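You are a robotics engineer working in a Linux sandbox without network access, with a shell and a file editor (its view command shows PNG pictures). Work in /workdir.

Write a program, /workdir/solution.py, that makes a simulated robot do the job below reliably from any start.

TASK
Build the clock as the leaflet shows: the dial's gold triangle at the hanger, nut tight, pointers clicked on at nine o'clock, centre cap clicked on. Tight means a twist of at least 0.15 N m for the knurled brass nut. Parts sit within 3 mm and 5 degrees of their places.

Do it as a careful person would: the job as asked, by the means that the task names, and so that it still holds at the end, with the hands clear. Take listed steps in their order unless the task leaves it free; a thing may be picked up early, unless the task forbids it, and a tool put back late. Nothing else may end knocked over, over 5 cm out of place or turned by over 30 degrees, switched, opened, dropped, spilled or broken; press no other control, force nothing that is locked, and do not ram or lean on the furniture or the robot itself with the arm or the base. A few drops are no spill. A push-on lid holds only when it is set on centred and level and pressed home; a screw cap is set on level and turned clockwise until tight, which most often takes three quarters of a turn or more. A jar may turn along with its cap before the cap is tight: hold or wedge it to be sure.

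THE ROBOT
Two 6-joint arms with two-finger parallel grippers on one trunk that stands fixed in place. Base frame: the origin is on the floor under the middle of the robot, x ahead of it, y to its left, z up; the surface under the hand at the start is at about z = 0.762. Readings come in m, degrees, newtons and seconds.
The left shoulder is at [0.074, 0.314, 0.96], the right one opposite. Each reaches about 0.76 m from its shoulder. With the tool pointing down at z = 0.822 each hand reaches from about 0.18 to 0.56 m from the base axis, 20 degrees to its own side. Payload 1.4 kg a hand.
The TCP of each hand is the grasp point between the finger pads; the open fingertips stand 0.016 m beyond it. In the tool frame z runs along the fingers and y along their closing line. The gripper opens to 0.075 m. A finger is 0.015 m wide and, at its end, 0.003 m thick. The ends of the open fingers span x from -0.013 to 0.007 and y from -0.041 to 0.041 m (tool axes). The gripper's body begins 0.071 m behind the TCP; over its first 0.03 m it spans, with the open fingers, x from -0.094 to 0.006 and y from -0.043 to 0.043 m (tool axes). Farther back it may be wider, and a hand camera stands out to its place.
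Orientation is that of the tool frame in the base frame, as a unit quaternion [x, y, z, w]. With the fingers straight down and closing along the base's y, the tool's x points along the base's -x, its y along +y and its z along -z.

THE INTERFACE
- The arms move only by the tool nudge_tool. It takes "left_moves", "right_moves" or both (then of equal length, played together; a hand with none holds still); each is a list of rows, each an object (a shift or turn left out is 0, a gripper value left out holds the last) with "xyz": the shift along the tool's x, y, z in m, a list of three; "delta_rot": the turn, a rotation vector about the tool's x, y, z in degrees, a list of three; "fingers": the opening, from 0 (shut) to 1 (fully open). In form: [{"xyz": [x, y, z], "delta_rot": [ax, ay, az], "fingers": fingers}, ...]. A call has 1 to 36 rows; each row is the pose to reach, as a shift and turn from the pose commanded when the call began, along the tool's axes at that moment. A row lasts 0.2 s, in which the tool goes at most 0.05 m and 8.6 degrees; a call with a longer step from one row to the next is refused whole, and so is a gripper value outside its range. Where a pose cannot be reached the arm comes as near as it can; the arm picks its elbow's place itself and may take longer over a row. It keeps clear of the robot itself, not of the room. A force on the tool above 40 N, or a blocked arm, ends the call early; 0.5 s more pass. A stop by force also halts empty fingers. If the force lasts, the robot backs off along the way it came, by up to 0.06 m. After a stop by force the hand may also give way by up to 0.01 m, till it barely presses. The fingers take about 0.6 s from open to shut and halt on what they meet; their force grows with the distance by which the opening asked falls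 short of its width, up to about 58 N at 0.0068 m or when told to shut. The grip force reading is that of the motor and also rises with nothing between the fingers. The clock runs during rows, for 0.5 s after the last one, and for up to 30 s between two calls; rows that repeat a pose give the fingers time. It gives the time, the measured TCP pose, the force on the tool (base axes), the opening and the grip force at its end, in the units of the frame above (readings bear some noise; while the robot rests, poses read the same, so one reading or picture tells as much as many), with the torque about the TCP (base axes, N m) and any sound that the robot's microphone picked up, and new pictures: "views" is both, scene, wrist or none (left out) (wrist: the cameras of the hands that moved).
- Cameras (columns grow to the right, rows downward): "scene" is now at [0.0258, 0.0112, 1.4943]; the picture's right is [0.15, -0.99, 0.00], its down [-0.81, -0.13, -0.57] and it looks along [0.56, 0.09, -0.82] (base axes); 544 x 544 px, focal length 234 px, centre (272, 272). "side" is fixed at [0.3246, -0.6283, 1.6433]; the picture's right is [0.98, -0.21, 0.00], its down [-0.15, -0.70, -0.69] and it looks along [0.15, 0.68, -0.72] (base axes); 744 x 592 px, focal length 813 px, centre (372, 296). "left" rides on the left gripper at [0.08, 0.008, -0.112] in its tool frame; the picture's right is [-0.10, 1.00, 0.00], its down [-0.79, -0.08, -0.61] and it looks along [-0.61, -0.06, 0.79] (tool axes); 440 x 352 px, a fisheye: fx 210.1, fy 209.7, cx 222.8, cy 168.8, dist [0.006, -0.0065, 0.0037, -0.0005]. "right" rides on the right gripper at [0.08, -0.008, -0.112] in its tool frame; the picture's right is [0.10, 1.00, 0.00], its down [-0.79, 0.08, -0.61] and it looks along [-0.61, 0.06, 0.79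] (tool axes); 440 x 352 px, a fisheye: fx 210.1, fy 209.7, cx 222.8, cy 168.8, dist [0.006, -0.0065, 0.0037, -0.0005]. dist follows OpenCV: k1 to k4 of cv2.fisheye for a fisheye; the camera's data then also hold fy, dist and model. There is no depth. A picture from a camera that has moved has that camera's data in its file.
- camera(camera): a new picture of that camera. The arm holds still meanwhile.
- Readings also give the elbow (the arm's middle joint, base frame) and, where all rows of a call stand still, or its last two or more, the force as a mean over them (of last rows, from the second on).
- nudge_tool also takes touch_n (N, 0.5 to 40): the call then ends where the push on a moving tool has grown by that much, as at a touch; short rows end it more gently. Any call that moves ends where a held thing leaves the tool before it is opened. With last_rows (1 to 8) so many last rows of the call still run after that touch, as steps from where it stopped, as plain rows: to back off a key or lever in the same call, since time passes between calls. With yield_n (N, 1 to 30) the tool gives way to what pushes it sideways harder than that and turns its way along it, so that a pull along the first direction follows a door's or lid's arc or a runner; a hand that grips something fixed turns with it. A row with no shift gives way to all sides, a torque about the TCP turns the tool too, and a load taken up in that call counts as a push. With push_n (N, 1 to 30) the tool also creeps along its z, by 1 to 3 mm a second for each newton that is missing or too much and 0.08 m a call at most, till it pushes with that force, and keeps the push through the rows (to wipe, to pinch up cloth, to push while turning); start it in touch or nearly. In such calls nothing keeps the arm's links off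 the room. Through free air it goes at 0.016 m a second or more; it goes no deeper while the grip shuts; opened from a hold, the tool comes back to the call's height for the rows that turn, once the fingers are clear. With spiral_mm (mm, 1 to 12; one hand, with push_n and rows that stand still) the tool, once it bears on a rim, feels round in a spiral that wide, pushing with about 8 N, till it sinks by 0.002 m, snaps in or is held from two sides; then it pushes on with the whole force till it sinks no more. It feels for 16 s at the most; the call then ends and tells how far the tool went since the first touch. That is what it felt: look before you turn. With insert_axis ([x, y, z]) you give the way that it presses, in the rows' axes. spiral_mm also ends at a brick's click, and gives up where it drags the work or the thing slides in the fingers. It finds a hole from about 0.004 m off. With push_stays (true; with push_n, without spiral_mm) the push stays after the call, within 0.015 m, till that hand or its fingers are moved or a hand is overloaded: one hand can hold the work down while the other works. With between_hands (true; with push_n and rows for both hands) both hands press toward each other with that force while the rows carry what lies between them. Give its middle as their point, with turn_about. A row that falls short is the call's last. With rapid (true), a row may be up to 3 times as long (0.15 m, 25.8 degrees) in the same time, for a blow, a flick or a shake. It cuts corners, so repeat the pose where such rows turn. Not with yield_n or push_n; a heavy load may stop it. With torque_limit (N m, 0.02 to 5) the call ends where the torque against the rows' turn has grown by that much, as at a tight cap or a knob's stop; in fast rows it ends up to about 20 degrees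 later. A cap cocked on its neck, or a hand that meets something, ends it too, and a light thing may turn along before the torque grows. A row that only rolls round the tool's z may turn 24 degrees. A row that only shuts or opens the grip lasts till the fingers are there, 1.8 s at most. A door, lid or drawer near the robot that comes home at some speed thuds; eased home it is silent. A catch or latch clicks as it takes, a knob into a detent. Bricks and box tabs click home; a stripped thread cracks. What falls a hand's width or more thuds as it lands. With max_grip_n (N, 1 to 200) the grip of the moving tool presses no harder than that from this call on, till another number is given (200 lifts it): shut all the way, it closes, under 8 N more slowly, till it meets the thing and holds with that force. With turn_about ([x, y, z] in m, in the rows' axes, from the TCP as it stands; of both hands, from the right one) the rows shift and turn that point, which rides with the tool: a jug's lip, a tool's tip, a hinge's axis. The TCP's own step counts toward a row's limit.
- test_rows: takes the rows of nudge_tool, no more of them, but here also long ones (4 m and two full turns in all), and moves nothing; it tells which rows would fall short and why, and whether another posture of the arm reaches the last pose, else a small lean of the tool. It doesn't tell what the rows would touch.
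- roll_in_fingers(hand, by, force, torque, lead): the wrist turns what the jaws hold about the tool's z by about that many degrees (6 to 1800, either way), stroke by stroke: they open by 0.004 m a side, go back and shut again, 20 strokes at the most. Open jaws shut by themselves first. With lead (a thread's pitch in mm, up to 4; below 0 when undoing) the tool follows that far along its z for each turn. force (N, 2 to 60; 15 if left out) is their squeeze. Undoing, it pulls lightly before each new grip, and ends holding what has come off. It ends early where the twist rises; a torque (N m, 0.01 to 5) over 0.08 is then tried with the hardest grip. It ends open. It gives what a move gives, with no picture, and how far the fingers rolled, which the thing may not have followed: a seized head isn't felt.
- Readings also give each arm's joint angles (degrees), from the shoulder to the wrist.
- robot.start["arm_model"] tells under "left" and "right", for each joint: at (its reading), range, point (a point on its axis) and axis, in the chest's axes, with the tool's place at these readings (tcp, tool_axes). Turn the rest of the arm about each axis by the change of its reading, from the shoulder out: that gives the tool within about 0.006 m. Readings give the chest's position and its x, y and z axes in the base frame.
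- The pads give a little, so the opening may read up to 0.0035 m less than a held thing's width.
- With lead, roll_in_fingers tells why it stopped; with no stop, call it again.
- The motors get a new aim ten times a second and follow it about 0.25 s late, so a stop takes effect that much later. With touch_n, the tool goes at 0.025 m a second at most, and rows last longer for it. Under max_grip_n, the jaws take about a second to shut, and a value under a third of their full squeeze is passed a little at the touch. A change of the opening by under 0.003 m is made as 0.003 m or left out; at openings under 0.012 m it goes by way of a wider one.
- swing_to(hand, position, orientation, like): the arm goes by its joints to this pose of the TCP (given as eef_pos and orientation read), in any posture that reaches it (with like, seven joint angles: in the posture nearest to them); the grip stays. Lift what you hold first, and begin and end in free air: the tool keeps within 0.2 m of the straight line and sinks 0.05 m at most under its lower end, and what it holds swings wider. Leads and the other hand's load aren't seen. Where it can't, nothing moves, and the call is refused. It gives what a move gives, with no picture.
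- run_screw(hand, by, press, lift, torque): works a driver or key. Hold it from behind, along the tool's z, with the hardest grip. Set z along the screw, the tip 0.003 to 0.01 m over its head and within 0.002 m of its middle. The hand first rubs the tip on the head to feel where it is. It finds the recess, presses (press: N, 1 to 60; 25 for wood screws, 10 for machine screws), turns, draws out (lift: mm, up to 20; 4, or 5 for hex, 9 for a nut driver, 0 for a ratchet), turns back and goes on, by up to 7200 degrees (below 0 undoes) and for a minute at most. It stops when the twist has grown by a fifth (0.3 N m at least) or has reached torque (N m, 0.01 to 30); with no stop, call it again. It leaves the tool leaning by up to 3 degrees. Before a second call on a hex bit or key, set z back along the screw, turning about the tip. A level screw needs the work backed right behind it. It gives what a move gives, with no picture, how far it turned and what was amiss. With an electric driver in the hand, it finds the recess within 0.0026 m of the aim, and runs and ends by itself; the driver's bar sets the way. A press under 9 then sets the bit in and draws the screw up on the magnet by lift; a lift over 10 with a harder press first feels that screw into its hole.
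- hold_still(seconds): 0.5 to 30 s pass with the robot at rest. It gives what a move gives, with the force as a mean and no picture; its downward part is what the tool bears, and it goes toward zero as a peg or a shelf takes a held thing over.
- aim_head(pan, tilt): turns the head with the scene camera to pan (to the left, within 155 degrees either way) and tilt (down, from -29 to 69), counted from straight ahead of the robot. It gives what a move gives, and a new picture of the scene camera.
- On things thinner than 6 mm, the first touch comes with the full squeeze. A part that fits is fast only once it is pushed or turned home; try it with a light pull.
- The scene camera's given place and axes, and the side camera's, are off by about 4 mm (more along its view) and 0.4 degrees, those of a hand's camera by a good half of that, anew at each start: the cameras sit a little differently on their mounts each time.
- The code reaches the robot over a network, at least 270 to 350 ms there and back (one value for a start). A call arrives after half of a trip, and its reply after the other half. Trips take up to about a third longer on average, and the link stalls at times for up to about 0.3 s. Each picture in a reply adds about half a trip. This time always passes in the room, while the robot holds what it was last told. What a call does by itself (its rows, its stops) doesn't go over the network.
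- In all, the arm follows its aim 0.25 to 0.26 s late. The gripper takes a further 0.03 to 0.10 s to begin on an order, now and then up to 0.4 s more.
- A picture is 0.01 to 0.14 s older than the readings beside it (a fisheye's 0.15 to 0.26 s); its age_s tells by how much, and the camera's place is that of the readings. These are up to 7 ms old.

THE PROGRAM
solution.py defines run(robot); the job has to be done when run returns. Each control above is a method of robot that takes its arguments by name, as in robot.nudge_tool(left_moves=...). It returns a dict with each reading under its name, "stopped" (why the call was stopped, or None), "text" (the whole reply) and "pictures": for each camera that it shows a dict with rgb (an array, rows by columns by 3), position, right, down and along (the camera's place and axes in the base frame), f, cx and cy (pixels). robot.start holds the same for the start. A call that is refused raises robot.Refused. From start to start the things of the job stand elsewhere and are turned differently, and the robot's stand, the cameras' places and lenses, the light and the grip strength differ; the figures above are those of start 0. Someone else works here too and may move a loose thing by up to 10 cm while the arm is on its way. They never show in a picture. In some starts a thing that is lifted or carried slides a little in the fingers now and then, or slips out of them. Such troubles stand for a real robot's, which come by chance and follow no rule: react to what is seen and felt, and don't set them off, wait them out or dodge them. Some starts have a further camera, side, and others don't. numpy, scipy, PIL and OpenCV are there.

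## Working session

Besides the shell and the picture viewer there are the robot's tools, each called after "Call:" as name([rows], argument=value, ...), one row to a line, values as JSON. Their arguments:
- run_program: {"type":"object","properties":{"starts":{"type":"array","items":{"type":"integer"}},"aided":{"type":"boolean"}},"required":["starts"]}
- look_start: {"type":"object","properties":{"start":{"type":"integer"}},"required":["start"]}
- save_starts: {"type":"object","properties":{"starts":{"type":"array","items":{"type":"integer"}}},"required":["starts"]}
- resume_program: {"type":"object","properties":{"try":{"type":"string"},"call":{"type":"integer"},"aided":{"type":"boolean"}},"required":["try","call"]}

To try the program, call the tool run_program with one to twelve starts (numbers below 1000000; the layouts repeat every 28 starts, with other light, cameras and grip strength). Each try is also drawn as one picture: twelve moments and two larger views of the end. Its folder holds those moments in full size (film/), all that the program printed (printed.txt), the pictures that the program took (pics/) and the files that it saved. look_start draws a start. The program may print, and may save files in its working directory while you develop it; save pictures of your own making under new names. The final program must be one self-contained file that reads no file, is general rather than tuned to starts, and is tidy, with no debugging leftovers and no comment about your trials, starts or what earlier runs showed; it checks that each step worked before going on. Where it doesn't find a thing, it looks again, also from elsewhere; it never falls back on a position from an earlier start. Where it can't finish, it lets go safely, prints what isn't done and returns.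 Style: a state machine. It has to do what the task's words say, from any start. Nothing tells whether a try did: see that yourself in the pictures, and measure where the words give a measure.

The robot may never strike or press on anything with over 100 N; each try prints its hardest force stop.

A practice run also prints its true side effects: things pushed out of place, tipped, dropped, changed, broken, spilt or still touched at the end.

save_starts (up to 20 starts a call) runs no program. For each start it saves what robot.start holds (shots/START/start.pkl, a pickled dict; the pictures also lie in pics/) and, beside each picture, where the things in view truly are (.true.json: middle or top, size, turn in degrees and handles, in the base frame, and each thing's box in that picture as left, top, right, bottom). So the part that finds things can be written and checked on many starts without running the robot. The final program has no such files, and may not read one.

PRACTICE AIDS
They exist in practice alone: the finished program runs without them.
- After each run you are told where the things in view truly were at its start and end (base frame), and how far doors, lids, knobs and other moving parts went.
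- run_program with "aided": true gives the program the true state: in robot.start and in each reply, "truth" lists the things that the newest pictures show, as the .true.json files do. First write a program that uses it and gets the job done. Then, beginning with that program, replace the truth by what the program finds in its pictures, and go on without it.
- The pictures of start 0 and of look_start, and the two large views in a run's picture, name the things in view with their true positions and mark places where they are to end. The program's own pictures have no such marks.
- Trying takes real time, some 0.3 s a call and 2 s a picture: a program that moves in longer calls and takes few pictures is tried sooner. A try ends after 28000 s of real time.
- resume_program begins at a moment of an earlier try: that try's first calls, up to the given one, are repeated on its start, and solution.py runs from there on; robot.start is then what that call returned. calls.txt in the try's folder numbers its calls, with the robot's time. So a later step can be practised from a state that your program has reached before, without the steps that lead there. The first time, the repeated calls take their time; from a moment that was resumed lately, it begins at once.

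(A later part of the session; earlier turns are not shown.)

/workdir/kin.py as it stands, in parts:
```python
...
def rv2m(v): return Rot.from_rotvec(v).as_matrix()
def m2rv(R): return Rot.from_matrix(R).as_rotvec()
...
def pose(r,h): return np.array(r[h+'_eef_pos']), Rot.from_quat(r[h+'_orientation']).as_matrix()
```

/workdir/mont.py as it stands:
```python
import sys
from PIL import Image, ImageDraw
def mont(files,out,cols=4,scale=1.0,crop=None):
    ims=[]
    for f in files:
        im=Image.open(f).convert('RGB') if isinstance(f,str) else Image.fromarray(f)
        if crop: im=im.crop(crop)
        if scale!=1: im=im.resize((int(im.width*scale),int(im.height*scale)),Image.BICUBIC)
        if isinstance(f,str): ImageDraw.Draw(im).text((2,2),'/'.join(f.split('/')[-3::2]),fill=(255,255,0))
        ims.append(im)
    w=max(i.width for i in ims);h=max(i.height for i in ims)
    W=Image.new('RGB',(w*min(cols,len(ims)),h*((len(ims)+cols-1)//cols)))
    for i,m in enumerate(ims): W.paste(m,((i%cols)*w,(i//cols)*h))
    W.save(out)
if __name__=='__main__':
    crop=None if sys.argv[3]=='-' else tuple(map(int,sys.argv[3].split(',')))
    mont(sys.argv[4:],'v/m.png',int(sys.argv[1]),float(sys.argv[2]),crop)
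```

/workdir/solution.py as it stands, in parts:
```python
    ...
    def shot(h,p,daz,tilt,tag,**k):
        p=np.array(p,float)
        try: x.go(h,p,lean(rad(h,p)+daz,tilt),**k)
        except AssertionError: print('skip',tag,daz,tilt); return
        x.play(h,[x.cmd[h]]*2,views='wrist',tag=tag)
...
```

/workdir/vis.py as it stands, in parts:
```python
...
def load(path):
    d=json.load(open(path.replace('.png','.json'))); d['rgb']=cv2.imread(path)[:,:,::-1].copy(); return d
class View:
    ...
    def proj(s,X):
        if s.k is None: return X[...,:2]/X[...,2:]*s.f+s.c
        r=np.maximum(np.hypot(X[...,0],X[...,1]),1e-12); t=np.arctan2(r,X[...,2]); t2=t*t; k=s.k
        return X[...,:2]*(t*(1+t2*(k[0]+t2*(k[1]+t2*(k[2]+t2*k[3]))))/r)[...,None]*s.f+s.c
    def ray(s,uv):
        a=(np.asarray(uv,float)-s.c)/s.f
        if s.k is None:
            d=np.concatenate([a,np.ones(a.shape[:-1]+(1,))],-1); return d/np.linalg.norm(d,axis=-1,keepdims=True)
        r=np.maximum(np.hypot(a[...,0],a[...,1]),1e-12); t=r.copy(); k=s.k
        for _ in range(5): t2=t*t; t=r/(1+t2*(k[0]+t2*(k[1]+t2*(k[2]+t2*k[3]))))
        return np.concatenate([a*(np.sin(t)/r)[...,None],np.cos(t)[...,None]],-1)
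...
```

View /workdir/v/m.png

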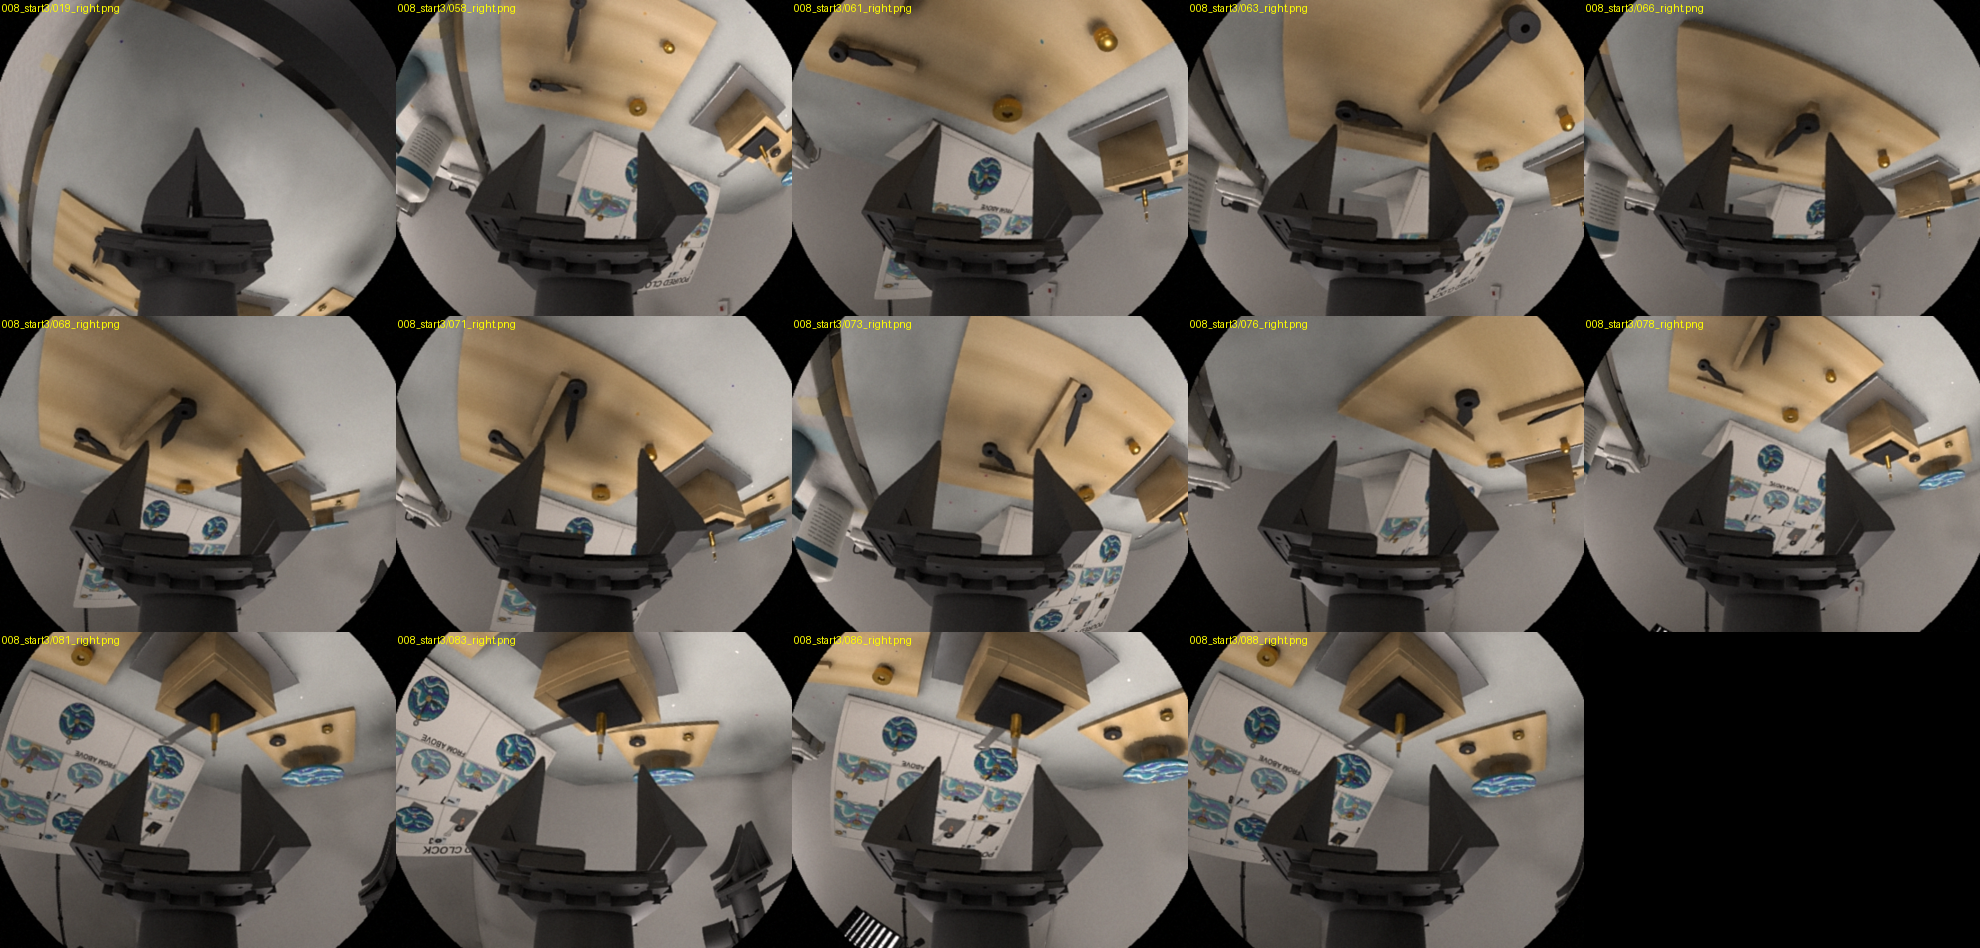

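```bash
cd /workdir
cat > trk.py <<'EOF'
import numpy as np, cv2
from scipy.spatial import ConvexHull
from scipy.ndimage import map_coordinates, gaussian_filter1d
from kin import rv2m,m2rv,Rz
from vis import View,load
def frame(p=(0,0,0),R=None):
    T=np.eye(4); T[:3,3]=p
    if R is not None: T[:3,:3]=R
    return T
def inv(T): return frame(-T[:3,:3].T@T[:3,3],T[:3,:3].T)
def app(T,P): return np.asarray(P)@T[:3,:3].T+T[:3,3]
def unit(v): return v/np.maximum(np.linalg.norm(v,axis=-1,keepdims=True),1e-12)
class Solid:
    def __init__(s,pts,mat,name=''):
        pts=np.asarray(pts,float); h=ConvexHull(pts); s.mat=mat; s.name=name; s.mid=pts.mean(0); s.size=np.linalg.norm(pts-s.mid,axis=1).max()
        eq,idx=np.unique(np.round(h.equations,7),axis=0,return_inverse=True); s.planes=eq
        E=[(*np.delete(h.simplices[i],k),idx[i],idx[j]) for i in range(len(idx)) for k,j in enumerate(h.neighbors[i]) if j>i and idx[i]!=idx[j]]
        E=np.array(E); s.a,s.b,s.faces=pts[E[:,0]],pts[E[:,1]],E[:,2:]
    def outline(s,eye,step):
        seen=s.planes[:,:3]@eye+s.planes[:,3]>0
        k=seen[s.faces[:,0]]!=seen[s.faces[:,1]]; a,b=s.a[k],s.b[k]
        if not len(a): return np.zeros((0,3)),np.zeros((0,3))
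        n=np.cross(a-eye,b-eye); m=unit(n); m*=np.sign(np.sum(m*(a-s.mid),1))[:,None]
        ang=np.arctan2(np.linalg.norm(n,axis=1),np.sum((a-eye)*(b-eye),1)); cum=np.r_[0,np.cumsum(ang)]
        t=np.arange(step/2,cum[-1],step); i=np.searchsorted(cum,t)-1; f=(t-cum[i])/ang[i]
        da,db=np.linalg.norm(a-eye,axis=1)[i],np.linalg.norm(b-eye,axis=1)[i]
        f=f*da/(f*da+(1-f)*db)
        return a[i]+(b[i]-a[i])*f[:,None],m[i]
    def hit(s,eye,d):
        out=np.full(len(d),np.inf); c=s.mid-eye
        near=np.linalg.norm(np.cross(d,c),axis=1)<s.size
        den=d[near]@s.planes[:,:3].T; num=-(s.planes[:,:3]@eye+s.planes[:,3])
        with np.errstate(divide='ignore',invalid='ignore'): t=num/den
        t0=np.where(den<0,t,0).max(1); t1=np.where(den>=0,t,np.inf).min(1)
        out[near]=np.where((t0<t1)&(t0>0),t0,np.inf); return out
def box(x0,x1,y0,y1,z0,z1,mat,name=''): return Solid([(x,y,z) for x in(x0,x1) for y in(y0,y1) for z in(z0,z1)],mat,name)
def lathe(prof,mat,at=(0,0),n=40,name=''):
    a=np.arange(n)*2*np.pi/n; k=2/(1+np.cos(np.pi/n))
    return Solid([(at[0]+k*r*np.cos(t),at[1]+k*r*np.sin(t),z) for r,z in prof for t in a],mat,name)
def disc(r,z0,z1,mat,at=(0,0),n=40,name=''): return lathe([(r,z0),(r,z1)],mat,at,n,name)
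COL=dict(wood=(1,.79,.5),table=(1,1,1),steel=(1,1,1),white=(1,1,1),brass=(1,.68,.12),teal=(.15,.6,.72),black=(0,0,0),grip=(0,0,0))
MATS=list(COL)
def contrast(a,b):
    ca,cb=np.array(COL[a],float),np.array(COL[b],float)
    if np.allclose(ca,cb): return np.zeros(3)
    if not ca.any(): return -unit(cb)
    if not cb.any(): return unit(ca)
    cb=unit(cb); return unit(ca-(ca@cb)*cb)
CON=np.array([[contrast(a,b) for b in MATS] for a in MATS])
def cast(items,d):
    """items: (solid, T solid->camera). returns index of the first solid on each ray (-1 none), distance"""
    D=np.array([s.hit(inv(T)[:3,3],d@T[:3,:3]) for s,T in items]); i=D.argmin(0); t=D.min(0)
    return np.where(np.isfinite(t),i,-1),t
class Shot(View):
    def __init__(s,pic):
        View.__init__(s,pic); s.raw=s.rgb
        g=s.rgb[285:345,170:270].reshape(-1,3).mean(0) if s.k is not None else np.median(s.rgb.reshape(-1,3),0)
        s.rgb=s.rgb*(g.mean()/g).astype(np.float32); s.T=frame(s.p,s.R)
    def inside(s,uv,m=4):
        h,w=s.rgb.shape[:2]; ok=(uv[...,0]>m)&(uv[...,0]<w-1-m)&(uv[...,1]>m)&(uv[...,1]<h-1-m)
        return ok&(np.linalg.norm(uv-s.c,axis=-1)<222-m) if s.k is not None else ok
    def at(s,uv):
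        uv=uv.astype(np.float32); sh=uv.shape[:-1]; u=uv.reshape(-1,sh[-1],2)
        return cv2.remap(s.rgb,u[...,0],u[...,1],cv2.INTER_LINEAR,borderMode=cv2.BORDER_REPLICATE).reshape(*sh,3)
def samples(shot,solids,T,others,step=2.0,gap=2.0):
    eye=inv(T)[:3,3]; items=[(s,T) for s in solids]+list(others); mats=np.array([MATS.index(s.mat) for s,_ in items]+[MATS.index('table')])
    P,M,own=[],[],[]
    for i,s in enumerate(solids):
        p,m=s.outline(eye,step/shot.f[0]*(1 if s.size<0.04 else 1.5)); P.append(p);M.append(m);own.append(np.full(len(p),i))
    P,M,own=np.vstack(P),np.vstack(M),np.concatenate(own)
    X=app(T,P); ok=shot.inside(shot.proj(X)); P,M,own,X=P[ok],M[ok],own[ok],X[ok]
    d,m=unit(X),M@T[:3,:3].T; px=1/shot.f[0]; n=len(P)
    if n==0: return P,M,np.zeros((0,3)),own
    hit=cast(items,unit(np.vstack([d+m*px*k for k in(-0.3,-gap,0.4,gap)])))[0].reshape(4,n); mt=mats[hit]
    W=CON[mats[own],mt[2]]
    ok=(hit[0]==own)&(mt[1]==mats[own])&(mt[2]==mt[3])&W.any(1)&(mt[2]!=MATS.index('grip'))
    return P[ok],M[ok],W[ok],own[ok]
def normals(shot,T,P,M):
    X=app(T,P); m=M@T[:3,:3].T; uv=shot.proj(X); t=unit(shot.proj(X+1e-4*np.cross(unit(X),m))-uv); n=np.c_[-t[:,1],t[:,0]]
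    return X,uv,n*np.sign(np.sum(n*(shot.proj(X+1e-4*m)-uv),1))[:,None]
def edges(shot,uv,n,W,L):
    ts=np.arange(-L-2,L+2.01,0.5); tan=np.c_[-n[:,1],n[:,0]]
    f=sum(np.einsum('ntc,nc->nt',shot.at(uv[:,None]+n[:,None]*ts[None,:,None]+k*tan[:,None]),W) for k in(-.7,0,.7))/3
    g=-gaussian_filter1d(f,1.3,axis=1,order=1,mode='nearest')*2
    sc=g*np.exp(-0.5*(ts/(1.5*L))**2); sc[:,:3]=sc[:,-3:]=-1e9
    i=sc.argmax(1); r=np.arange(len(i))
    for _ in range(2): i=np.clip(i+(g[r,i+1]>g[r,i]).astype(int)-(g[r,i-1]>g[r,i]),2,len(ts)-3)
    a,b,c=g[r,i-1],g[r,i],g[r,i+1]; peak=(b>=a)&(b>=c)
    return ts[i]+0.25*np.clip((a-c)/np.minimum(a-2*b+c,-1e-6),-1,1),np.where(peak,b,0)
def nudge(T,x,pivot): R=rv2m(x[3:]); return frame(pivot+x[:3]-R@pivot,R)@T
def coarse(shot,solids,T,others,deg,pivot):
    P,M,W,_=samples(shot,solids,T,others,step=4); X,uv,n=normals(shot,T,P,M)
    if len(P)<10: return T
    sm=cv2.GaussianBlur(shot.rgb,(0,0),1.5); h,w=sm.shape[:2]; best=(-1e9,None)
    ax=unit(X.mean(0)); k=int(deg*3.7/2); sh=np.mgrid[-k:k+1,-k:k+1].reshape(2,-1).T*2.0
    for roll in np.radians(np.arange(-deg,deg+.1,deg/3)):
      for sc in (0.94,1,1.06):
        T1=nudge(T,np.r_[X.mean(0)*(sc-1),ax*roll],np.zeros(3)); u=shot.proj(app(T1,P))
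        def look(k): q=(u+k*n)[None]+sh[:,None]; q=q.astype(np.float32); return cv2.remap(sm,q[...,0],q[...,1],cv2.INTER_LINEAR,borderMode=cv2.BORDER_REPLICATE)
        v=np.tanh(np.einsum('snc,nc->sn',look(-2)-look(2),W)/15).mean(1); i=v.argmax()
        if v[i]>best[0]:
            c=u.mean(0); best=(v[i],nudge(T1,np.r_[0,0,0,np.cross(shot.ray(c),shot.ray(c+sh[i]))],np.zeros(3)))
    return best[1]
def fit(shot,solids,T,others=(),sig=(0.01,5),pivot=None,reach=(6,4,2.5,2,2),T0=None,basis=None):
    T0=T if T0 is None else T0; pivot=T[:3,3] if pivot is None else pivot
    prior=np.diag(1/np.r_[[sig[0]]*3,[np.radians(sig[1])]*3]**2) if basis is None else basis
    for L in reach:
        P,M,W,own=samples(shot,solids,T,others)
        if len(P)<8: return T,dict(share=0,rms=9,n=len(P))
        X,uv,n=normals(shot,T,P,M); off,st=edges(shot,uv,n,W,L); goal=uv+n*off[:,None]
        w0=np.clip((st-1.5)/4,0,1)
        for it,c in enumerate((L,L/2,max(L/3,.8),max(L/4,.8))):
            X=app(T,P); uv=shot.proj(X); r=np.sum((goal-uv)*n,1)
            G=np.stack([np.sum((shot.proj(X+1e-5*e)-uv)*n,1) for e in np.eye(3)],1)/1e-5
            J=np.c_[G,np.cross(X-pivot,G)]; w=w0/(1+(r/c)**2)**2/0.5**2
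            D=T@inv(T0); x0=np.r_[app(D,pivot)-pivot,m2rv(D[:3,:3])]
            H=J.T@(J*w[:,None])+prior
            T=nudge(T,np.linalg.solve(H,J.T@(w*r)-prior@x0),pivot)
    r=np.sum((goal-shot.proj(app(T,P)))*n,1); good=(np.abs(r)<1)&(w0>.3)
    return T,dict(share=good.mean(),rms=np.sqrt(np.mean(r[good]**2)) if good.any() else 9,n=len(P),P=P,r=r,good=good,own=own,goal=goal,nrm=n,cov=np.linalg.inv(H),M=M,st=st)
def draw(shot,T,info,s=3,im=None,items=()):
    if im is None: im=cv2.resize(shot.raw,None,fx=s,fy=s,interpolation=cv2.INTER_CUBIC).clip(0,255).astype(np.uint8)
    for so,Ts in items:
        for u in shot.proj(app(Ts,so.outline(inv(Ts)[:3,3],1/shot.f[0])[0])): cv2.circle(im,tuple(np.round((u+.5)*s-.5).astype(int)),0,(255,0,255),-1)
    if info and 'P' in info:
        for u,g in zip(shot.proj(app(T,info['P'])),info['good']): cv2.circle(im,tuple(np.round((u+.5)*s-.5).astype(int)),1,(0,255,0) if g else (255,0,0),-1)
    return im
EOF
cat > t1.py <<'EOF'
from trk import *
from kin import *
import pickle
np.set_printoptions(precision=2,suppress=True,linewidth=170)
# triangulate finger corners from openings (hand-picked in run 004)
L=pickle.load(open('runs/004_start11/log.pkl','rb'))
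r=L[6]; v=View(r['pictures']['left']); p,R=pose(r,'left'); Ttc=inv(frame(p,R))@frame(v.p,v.R); print(Ttc.round(4)*1000, L[6]['left_gripper_width'],L[7]['left_gripper_width'],L[5]['left_gripper_width'])
def onx(uv,x):
    d=Ttc[:3,:3]@v.ray(np.array(uv,float)); return (Ttc[:3,3]+d*(x-Ttc[0,3])/d[0])*1e3
for n,uv in dict(ltip=(206,140.5),rtip=(242,137),lkink=(194,163),rkink=(257,159),lk2=(146,222),rk2=(301,206),lbase=(143,235),rbase=(312,232),linner=(186,235),rinner=(264,234),ctip=(224.5,138),ck1=(213,163),ck2=(236,160),cl=(171,223),cr=(277,212)).items(): print(n,onx(uv,0.006))
def ony(uv,y):
    d=Ttc[:3,:3]@v.ray(np.array(uv,float)); return (Ttc[:3,3]+d*(y-Ttc[1,3])/d[1])*1e3
for uv in [(169.5,144),(173,150),(175,200),(176,262)]: print(uv,ony(uv,-0.0375))
for uv in [(280,136),(279,150),(284,200),(290,238)]: print(uv,ony(uv,0.0375))
EOF
python3 t1.py
```

```text
[[ -98.  -786.8 -609.4   79.3]
 [ 995.2  -77.3  -60.2    7.8]
 [   0.3 -612.3  790.6 -112.7]
 [   0.     0.     0.  1000. ]] 0.0221 0.0 0.0749
ltip [  6.   -11.08  16.12]
rtip [ 6.   14.48 16.79]
lkink [  6.   -16.8  -10.09]
rkink [  6.    21.34 -11.11]
lk2 [  6.   -35.85 -54.68]
rk2 [  6.    37.21 -50.8 ]
lbase [  6.   -35.43 -62.29]
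rbase [  6.    38.25 -65.93]
linner [  6.   -15.05 -62.26]
rinner [  6.    17.8  -64.01]
ctip [ 6.    2.09 17.37]
ck1 [  6.    -5.05 -11.68]
ck2 [  6.     8.76 -10.48]
cl [  6.   -22.98 -55.43]
cr [  6.    25.25 -52.82]
(169.5, 144) [  7.11 -37.5   14.38]
(173, 150) [ -0.72 -37.5   18.45]
(175, 200) [-26.99 -37.5   -8.33]
(176, 262) [-50.89 -37.5  -46.57]
(280, 136) [14.48 37.5  -0.19]
(279, 150) [ 3.75 37.5   0.21]
(284, 200) [-18.86  37.5  -23.25]
(290, 238) [-27.46  37.5  -46.71]
```

```bash
cd /workdir; cat > bundle.py <<'EOF'
from trk import *
from scipy.spatial import cKDTree
def dist_to(shot,solid,T,goal):
    P,M=solid.outline(inv(T)[:3,3],0.5/shot.f[0]); X,uv,n=normals(shot,T,P,M)
    i=cKDTree(uv).query(goal)[1]; return np.sum((goal-uv[i])*n[i],1)
def bundle(build,par,free,groups,iters=4,L=2.5,psig=0.002,quiet=False):
    """groups: dict(T,T0,prior,pivot,obs=[(shot,arg,others)]); build(par,arg)->solids"""
    par0=dict(par)
    for it in range(iters):
        Hs=np.eye(len(free))/psig**2; gs=np.array([par0[k]-par[k] for k in free])/psig**2; keep=[]; R2=[]
        cache={}
        def B(p,arg,key):
            kk=(key,repr(arg))
            if kk not in cache: cache[kk]=build(p,arg)
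            return cache[kk]
        for g in groups:
            T=g['T']; piv=g['pivot']; D=T@inv(g['T0']); x0=np.r_[app(D,piv)-piv,m2rv(D[:3,:3])]
            Hp=g['prior'].copy(); gp=-g['prior']@x0; Hx=np.zeros((6,len(free)))
            for shot,arg,others in g['obs']:
                so=B(par,arg,None); P,M,W,own=samples(shot,so,T,others)
                X,uv,n=normals(shot,T,P,M); off,st=edges(shot,uv,n,W,L); goal=uv+n*off[:,None]; r=off
                w=np.clip((st-1.5)/4,0,1)/(1+(r/max(.7,L/2/(it+1)))**2)**2/0.5**2
                G=np.stack([np.sum((shot.proj(X+1e-5*e)-uv)*n,1) for e in np.eye(3)],1)/1e-5; J=np.c_[G,np.cross(X-piv,G)]
                Jg=np.zeros((len(r),len(free)))
                base={i:dist_to(shot,so[i],T,uv[own==i]) for i in np.unique(own)}
                for j,k in enumerate(free):
                    s2=B({**par,k:par[k]+1e-4},arg,k)
                    for i in base:
                        if s2[i].a.shape!=so[i].a.shape or not np.allclose(s2[i].a,so[i].a,atol=1e-7): Jg[own==i,j]=-(dist_to(shot,s2[i],T,uv[own==i])-base[i])/1e-4
                Jg=np.clip(Jg,-8000,8000)
                Hp+=J.T@(J*w[:,None]); gp+=J.T@(w*r); Hx+=J.T@(Jg*w[:,None]); Hs+=Jg.T@(Jg*w[:,None]); gs+=Jg.T@(w*r); R2+=list(r[(np.abs(r)<1.5)&(st>3)])
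            Hi=np.linalg.inv(Hp); Hs-=Hx.T@Hi@Hx; gs-=Hx.T@Hi@gp; keep.append((Hi,gp,Hx))
        d=np.linalg.solve(Hs,gs)
        for k,v in zip(free,d): par[k]+=v
        for g,(Hi,gp,Hx) in zip(groups,keep): g['T']=nudge(g['T'],Hi@(gp-Hx@d),g['pivot'])
        print('it',it,'rms',np.std(R2).round(3),len(R2))
    sd=np.sqrt(np.diag(np.linalg.inv(Hs)))
    print(' '.join(f'{k}={par[k]*1e3:.2f}({s*1e3:.2f})' for k,s in zip(free,sd)))
    return par
EOF
cat > t1.py <<'EOF'
from bundle import *
from kin import *
from mont import mont
import pickle
np.set_printoptions(precision=2,suppress=True,linewidth=170)
def fingers(p,w):
    out=[]
    for s in (1,-1):
        f=lambda pts:[(x,s*(w/2+y),z) for x,y,z in pts]
        mid=[(p['xa'],0,p['zk']),(p['xa'],p['tk'],p['zk']),(p['xc'],0,p['zk']),(p['xc'],p['tk']*.6,p['zk'])]
        out.append(Solid(f([(p['xa'],p['y0'],p['zt']),(p['xa'],p['t0'],p['zt']),(p['xb'],p['y0'],p['zt']),(p['xb'],p['t0'],p['zt'])]+mid),'grip'))
        out.append(Solid(f(mid+[(p['xd'],p['t2'],p['z2']),(p['xd'],p['t3'],-.063),(p['xd'],.004,-.063),(p['xe'],p['ye'],-.063),(p['xe'],.015,-.063)]),'grip'))
    return out
par=dict(xa=.006,xb=-.003,xc=-.028,xd=.006,xe=-.068,zt=.0165,zk=-.011,t0=.002,tk=.007,t2=.0235,z2=-.053,t3=.025,ye=0.0,y0=0.)
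BODY=[box(-.094,.008,-.06,.06,-.1,-.0635,'grip')]
groups=[]
import trk
for run in ('008_start2','008_start3','008_start26'):
    L=pickle.load(open(f'runs/{run}/log.pkl','rb'))
    for h in ('left','right'):
        rs=[r for r in L if r['tag']=='fing' and h in r['pictures']]
        Ts=[inv(frame(*pose(r,h)))@Shot(r['pictures'][h]).T for r in L if h in r['pictures']]
        Ttc=frame(np.mean([t[:3,3] for t in Ts],0),Rot.from_matrix([t[:3,:3] for t in Ts]).mean().as_matrix()); print(run,h,Ttc[:3,3]*1e3,np.degrees(m2rv(Ttc[:3,:3])),np.std([t[:3,3] for t in Ts],0)*1e3,[r[h+'_gripper_width'] for r in rs])
        T0=inv(Ttc); T=T0; pr=np.diag(1/np.r_[[.0023]*3,[np.radians(.23)]*3]**2)
        obs=[(Shot(r['pictures'][h]),r[h+'_gripper_width'],[(BODY[0],T0)]) for r in rs]
        T,i=fit(obs[0][0],fingers(par,obs[0][1]),T,obs[0][2],basis=pr,pivot=np.zeros(3),reach=(9,6,4,3))
        groups.append(dict(T=T,T0=T0,prior=pr,pivot=np.zeros(3),obs=obs))
bundle(fingers,par,[k for k in par],groups,iters=6,psig=.004)
ims=[]
for g in groups:
    print((inv(g['T'])[:3,3]-inv(g['T0'])[:3,3])*1e3,np.degrees(m2rv((g['T']@inv(g['T0']))[:3,:3])))
for g in groups[:2]:
    for sh,w,o in g['obs'][::2]:
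        T,i=fit(sh,fingers(par,w),g['T'],o,basis=g['prior'],pivot=np.zeros(3),T0=g['T0'],reach=(2,2)); ims.append(draw(sh,T,i)[360:850,270:1150])
        print((inv(T)[:3,3]-inv(g['T'])[:3,3])*1e3,i['share'],i['rms'])
mont(ims,'v/a.png',2)
EOF
time python3 t1.py
```

```text
008_start2 left [  79.61    7.53 -112.45] [-28.53 -31.37  91.71] [0.27 0.17 0.17] [0.0749, 0.0451, 0.023, 0.0]
008_start2 right [  80.34   -7.18 -111.78] [-30.6  -27.75  81.02] [0.19 0.27 0.38] [0.0749, 0.0451, 0.023, 0.0]
008_start3 left [  79.17    8.07 -112.43] [-28.39 -31.34  91.77] [0.39 0.21 0.23] [0.075, 0.045, 0.0229, 0.0]
008_start3 right [  79.16   -8.34 -111.36] [-30.54 -27.71  81.1 ] [0.27 0.29 0.35] [0.075, 0.045, 0.0229, 0.0]
008_start26 left [  79.1     7.99 -112.45] [-28.47 -31.34  91.79] [0.4  0.24 0.25] [0.075, 0.0449, 0.023, 0.0]
008_start26 right [  79.11   -8.61 -111.39] [-30.61 -27.71  81.11] [0.39 0.21 0.29] [0.075, 0.0449, 0.023, 0.0]
it 0 rms 0.591 3343
it 1 rms 0.519 3434
it 2 rms 0.512 3394
it 3 rms 0.515 3361
it 4 rms 0.504 3305
it 5 rms 0.487 3253
xa=5.36(0.19) xb=-7.23(0.28) xc=-26.22(0.21) xd=6.76(0.16) xe=-54.55(0.37) zt=15.69(0.19) zk=-11.31(0.17) t0=2.67(0.05) tk=7.57(0.06) t2=23.50(4.00) z2=-53.00(4.00) t3=24.30(0.12) ye=0.00(4.00) y0=0.15(0.03)
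[-3.29  1.13  1.64] [-0.31  0.18 -0.08]
[-2.18  0.4   1.87] [-0.04 -0.23 -0.18]
[-1.86  1.03  4.97] [ 0.13  0.11 -0.19]
[-0.72  3.23  2.32] [-0.13 -0.21 -0.01]
[ 1.62 -0.5   1.29] [-0.01  0.18 -0.07]
[-3.09  2.71  4.57] [-0.07 -0.04  0.19]
[ 0.36 -0.29 -0.02] 0.9367816091954023 0.23302820744015684
[-0.64 -0.58  0.69] 0.893491124260355 0.26716633053995387
[ 0.24  0.15 -0.01] 0.9485714285714286 0.1945177667360386
[-0.86  0.33  0.59] 0.8823529411764706 0.2835395038536013
real	0m5.324s
user	0m5.218s
sys	0m0.254s
```

View /workdir/v/a.png

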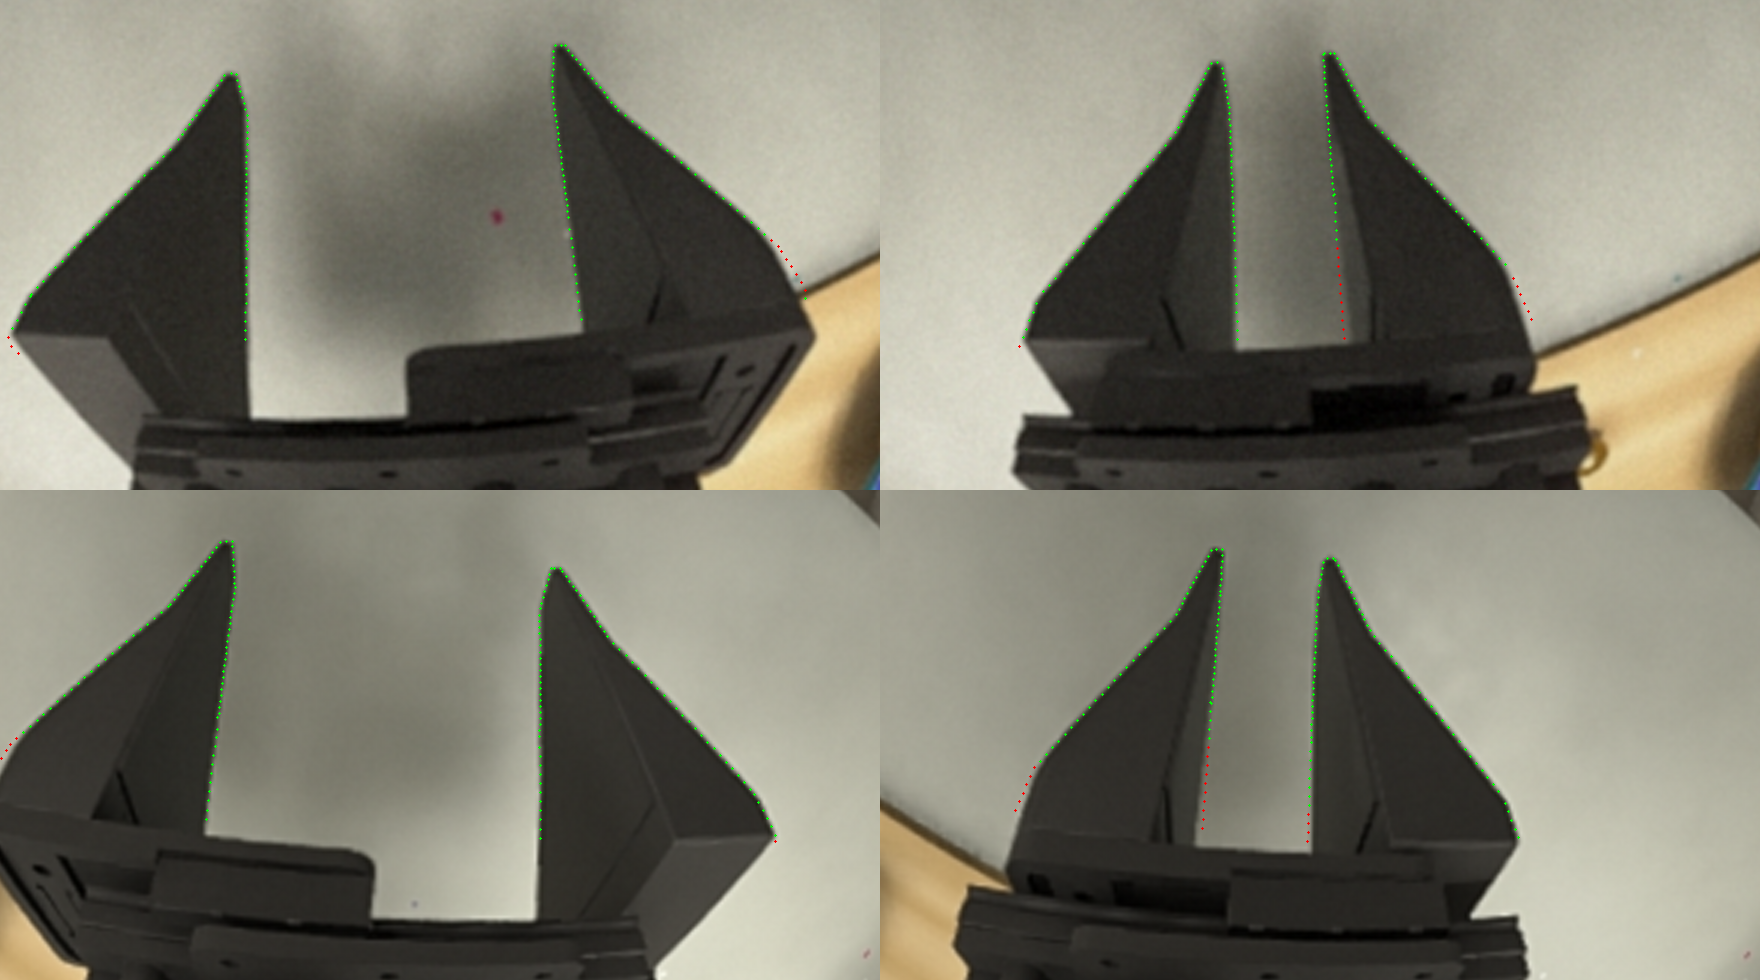

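```bash
cd /workdir; cat > t1.py <<'EOF'
from bundle import *
from kin import *
from mont import mont
import pickle
np.set_printoptions(precision=2,suppress=True,linewidth=170)
def fingers(p,arg):
    w,m=arg; out=[]
    for s,c in ((m,'A'),(-m,'B')):
        f=lambda pts:[(x,s*(w/2+y),z) for x,y,z in pts]
        mid=[(.006,0,p['zk'+c]),(.006,p['tk'+c],p['zk'+c]),(p['xc'],p['yc'],p['zk'+c]),(p['xc'],.004,p['zk'+c])]
        out.append(Solid(f([(.006,p['y0'],.016),(.006,p['t0'],.016),(p['xb'],p['y0'],.016),(p['xb'],p['t0'],.016)]+mid),'grip'))
        out.append(Solid(f(mid+[(p['xd'],p['t3'+c],-.05),(p['xd'],.004,-.05),(p['xe'],p['ye'],-.05),(p['xe'],.012,-.05)]),'grip'))
    return out
par=dict(xb=-.006,xc=-.026,xd=.006,xe=-.05,zkA=-.011,zkB=-.011,t0=.0026,tkA=.0075,tkB=.0075,t3A=.022,t3B=.022,ye=0.001,y0=0.,yc=0.)
BODY=[box(-.094,.008,-.085,.085,-.1,-.048,'grip')]
groups=[]
for run in ('008_start2','008_start3','008_start26'):
    L=pickle.load(open(f'runs/{run}/log.pkl','rb'))
    for h in ('left','right'):
        rs=[r for r in L if r['tag']=='fing' and h in r['pictures']]
        Ts=[inv(frame(*pose(r,h)))@Shot(r['pictures'][h]).T for r in L if h in r['pictures']]
        Ttc=frame([.08,.008 if h=='left' else -.008,-.112],Rot.from_matrix([t[:3,:3] for t in Ts]).mean().as_matrix())
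        T0=inv(Ttc); T=T0; pr=np.diag(1/np.r_[[.0023]*3,[np.radians(.23)]*3]**2)
        obs=[(Shot(r['pictures'][h]),(r[h+'_gripper_width'],1 if h=='left' else -1),[(BODY[0],T0)]) for r in rs]
        T,i=fit(obs[0][0],fingers(par,obs[0][1]),T,obs[0][2],basis=pr,pivot=np.zeros(3),reach=(9,6,4,3))
        groups.append(dict(T=T,T0=T0,prior=pr,pivot=np.zeros(3),obs=obs))
bundle(fingers,par,[k for k in par],groups,iters=8,psig=.003)
for g in groups:
    print((inv(g['T'])[:3,3]-inv(g['T0'])[:3,3])*1e3,np.degrees(m2rv((g['T']@inv(g['T0']))[:3,:3])),end=' | ')
    for sh,w,o in g['obs'][:3]:
        T,i=fit(sh,fingers(par,w),g['T'],o,basis=g['prior'],pivot=np.zeros(3),T0=g['T0'],reach=(2,2)); tip=[.003,0,.012]
        print((app(inv(g['T'])@T,tip)-tip)*1e3,round(i['share'],2),round(i['rms'],2),end=' ')
    print()
pickle.dump([inv(g['T']) for g in groups],open('v/ttc.pkl','wb'))
EOF
time python3 t1.py
```

```text
it 0 rms 0.48 3025
it 1 rms 0.47 3192
it 2 rms 0.475 3166
it 3 rms 0.455 2886
it 4 rms 0.454 2864
it 5 rms 0.464 2632
it 6 rms 0.491 2906
it 7 rms 0.495 2915
xb=-6.41(0.24) xc=-28.60(0.24) xd=7.58(0.11) xe=-49.44(0.88) zkA=-8.02(0.28) zkB=-6.54(0.30) t0=2.72(0.06) tkA=6.26(0.12) tkB=5.58(0.14) t3A=22.00(3.00) t3B=22.00(3.00) ye=1.00(3.00) y0=0.04(0.03) yc=0.90(0.04)
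[-3.26 -0.3   1.88] [-0.3  -0.21  0.02] | [ 0.23 -0.02 -0.34] 1.0 0.26 [-0.1  -0.02  0.56] 0.99 0.26 [0.14 0.01 0.4 ] 0.99 0.34 
[-1.5   2.18  2.62] [-0.1   0.16 -0.29] | [ 0.21  0.04 -0.24] 1.0 0.26 [-0.12  0.06  0.46] 0.97 0.27 [-0.15  0.07  0.78] 0.97 0.35 
[-2.52 -0.2   5.01] [-0.04 -0.41  0.  ] | [ 0.12 -0.06 -0.12] 1.0 0.28 [ 0.01 -0.02  0.25] 0.98 0.25 [ 0.48  0.02 -0.41] 0.97 0.37 
[-1.24  3.95  3.39] [-0.21  0.21 -0.12] | [ 0.19  0.08 -0.3 ] 1.0 0.26 [-0.03  0.07  0.38] 0.99 0.28 [0.19 0.01 0.31] 0.97 0.32 
[ 0.98 -1.52  1.41] [-0.09 -0.21  0.08] | [ 0.07 -0.02 -0.1 ] 1.0 0.25 [ 0.21 -0.05 -0.14] 0.99 0.27 [ 0.1  -0.01  0.27] 0.97 0.34 
[-3.72  3.02  5.77] [-0.16  0.34  0.06] | [ 0.14  0.06 -0.11] 1.0 0.27 [0.11 0.07 0.22] 0.98 0.28 [-0.2   0.03  0.83] 0.97 0.36 
real	0m5.871s
user	0m5.882s
sys	0m0.166s
```

```bash
cd /workdir; sed -i 's/if s2\[i\].a.shape!=so\[i\].a.shape or not np.allclose(s2\[i\].a,so\[i\].a,atol=1e-7)/if s2[i].pts.shape!=so[i].pts.shape or not np.allclose(s2[i].pts,so[i].pts,atol=1e-7)/' bundle.py; sed -i 's/h=ConvexHull(pts); s.mat=mat;/h=ConvexHull(pts); s.pts=pts; s.mat=mat;/' trk.py; time python3 t1.py | tail -8
```

```text
it 7 rms 0.364 2576
xb=-6.34(0.24) xc=-26.91(0.20) xd=9.01(0.18) xe=-49.89(1.71) zkA=-10.60(0.21) zkB=-10.24(0.21) t0=2.77(0.05) tkA=7.51(0.08) tkB=7.49(0.09) t3A=20.99(0.15) t3B=20.62(0.17) ye=4.20(1.24) y0=0.16(0.03) yc=0.36(0.05)
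[-2.57  0.26  1.41] [-0.18  0.   -0.04] | [ 0.11  0.02 -0.19] 1.0 0.18 [-0.24 -0.01  0.57] 0.99 0.18 [0.04 0.02 0.15] 1.0 0.23 
[-0.81  1.66  2.23] [ 0.04 -0.04 -0.22] | [ 0.1   0.03 -0.11] 1.0 0.13 [-0.21  0.05  0.4 ] 1.0 0.16 [-0.17  0.04  0.39] 1.0 0.22 
[-1.74  0.45  4.72] [ 0.17 -0.16 -0.11] | [ 0.   -0.02 -0.03] 1.0 0.19 [-0.17 -0.02  0.29] 1.0 0.16 [ 0.12  0.02 -0.15] 0.99 0.27 
[-0.57  3.55  3.13] [-0.06  0.06 -0.06] | [ 0.04  0.06 -0.03] 1.0 0.14 [-0.16  0.05  0.34] 1.0 0.16 [ 0.17 -0.01 -0.22] 1.0 0.21 
[ 1.67 -1.    1.  ] [ 0.04 -0.02 -0.02] | [-0.01  0.02  0.  ] 1.0 0.12 [ 0.05 -0.04 -0.05] 0.99 0.16 [-0.14 -0.01  0.29] 1.0 0.2 
[-3.03  2.48  5.43] [-0.    0.13  0.16] | [0.02 0.03 0.01] 1.0 0.14 [0.02 0.04 0.01] 1.0 0.16 [-0.28 -0.    0.53] 1.0 0.21 
real	0m7.123s
user	0m7.078s
sys	0m0.178s
```

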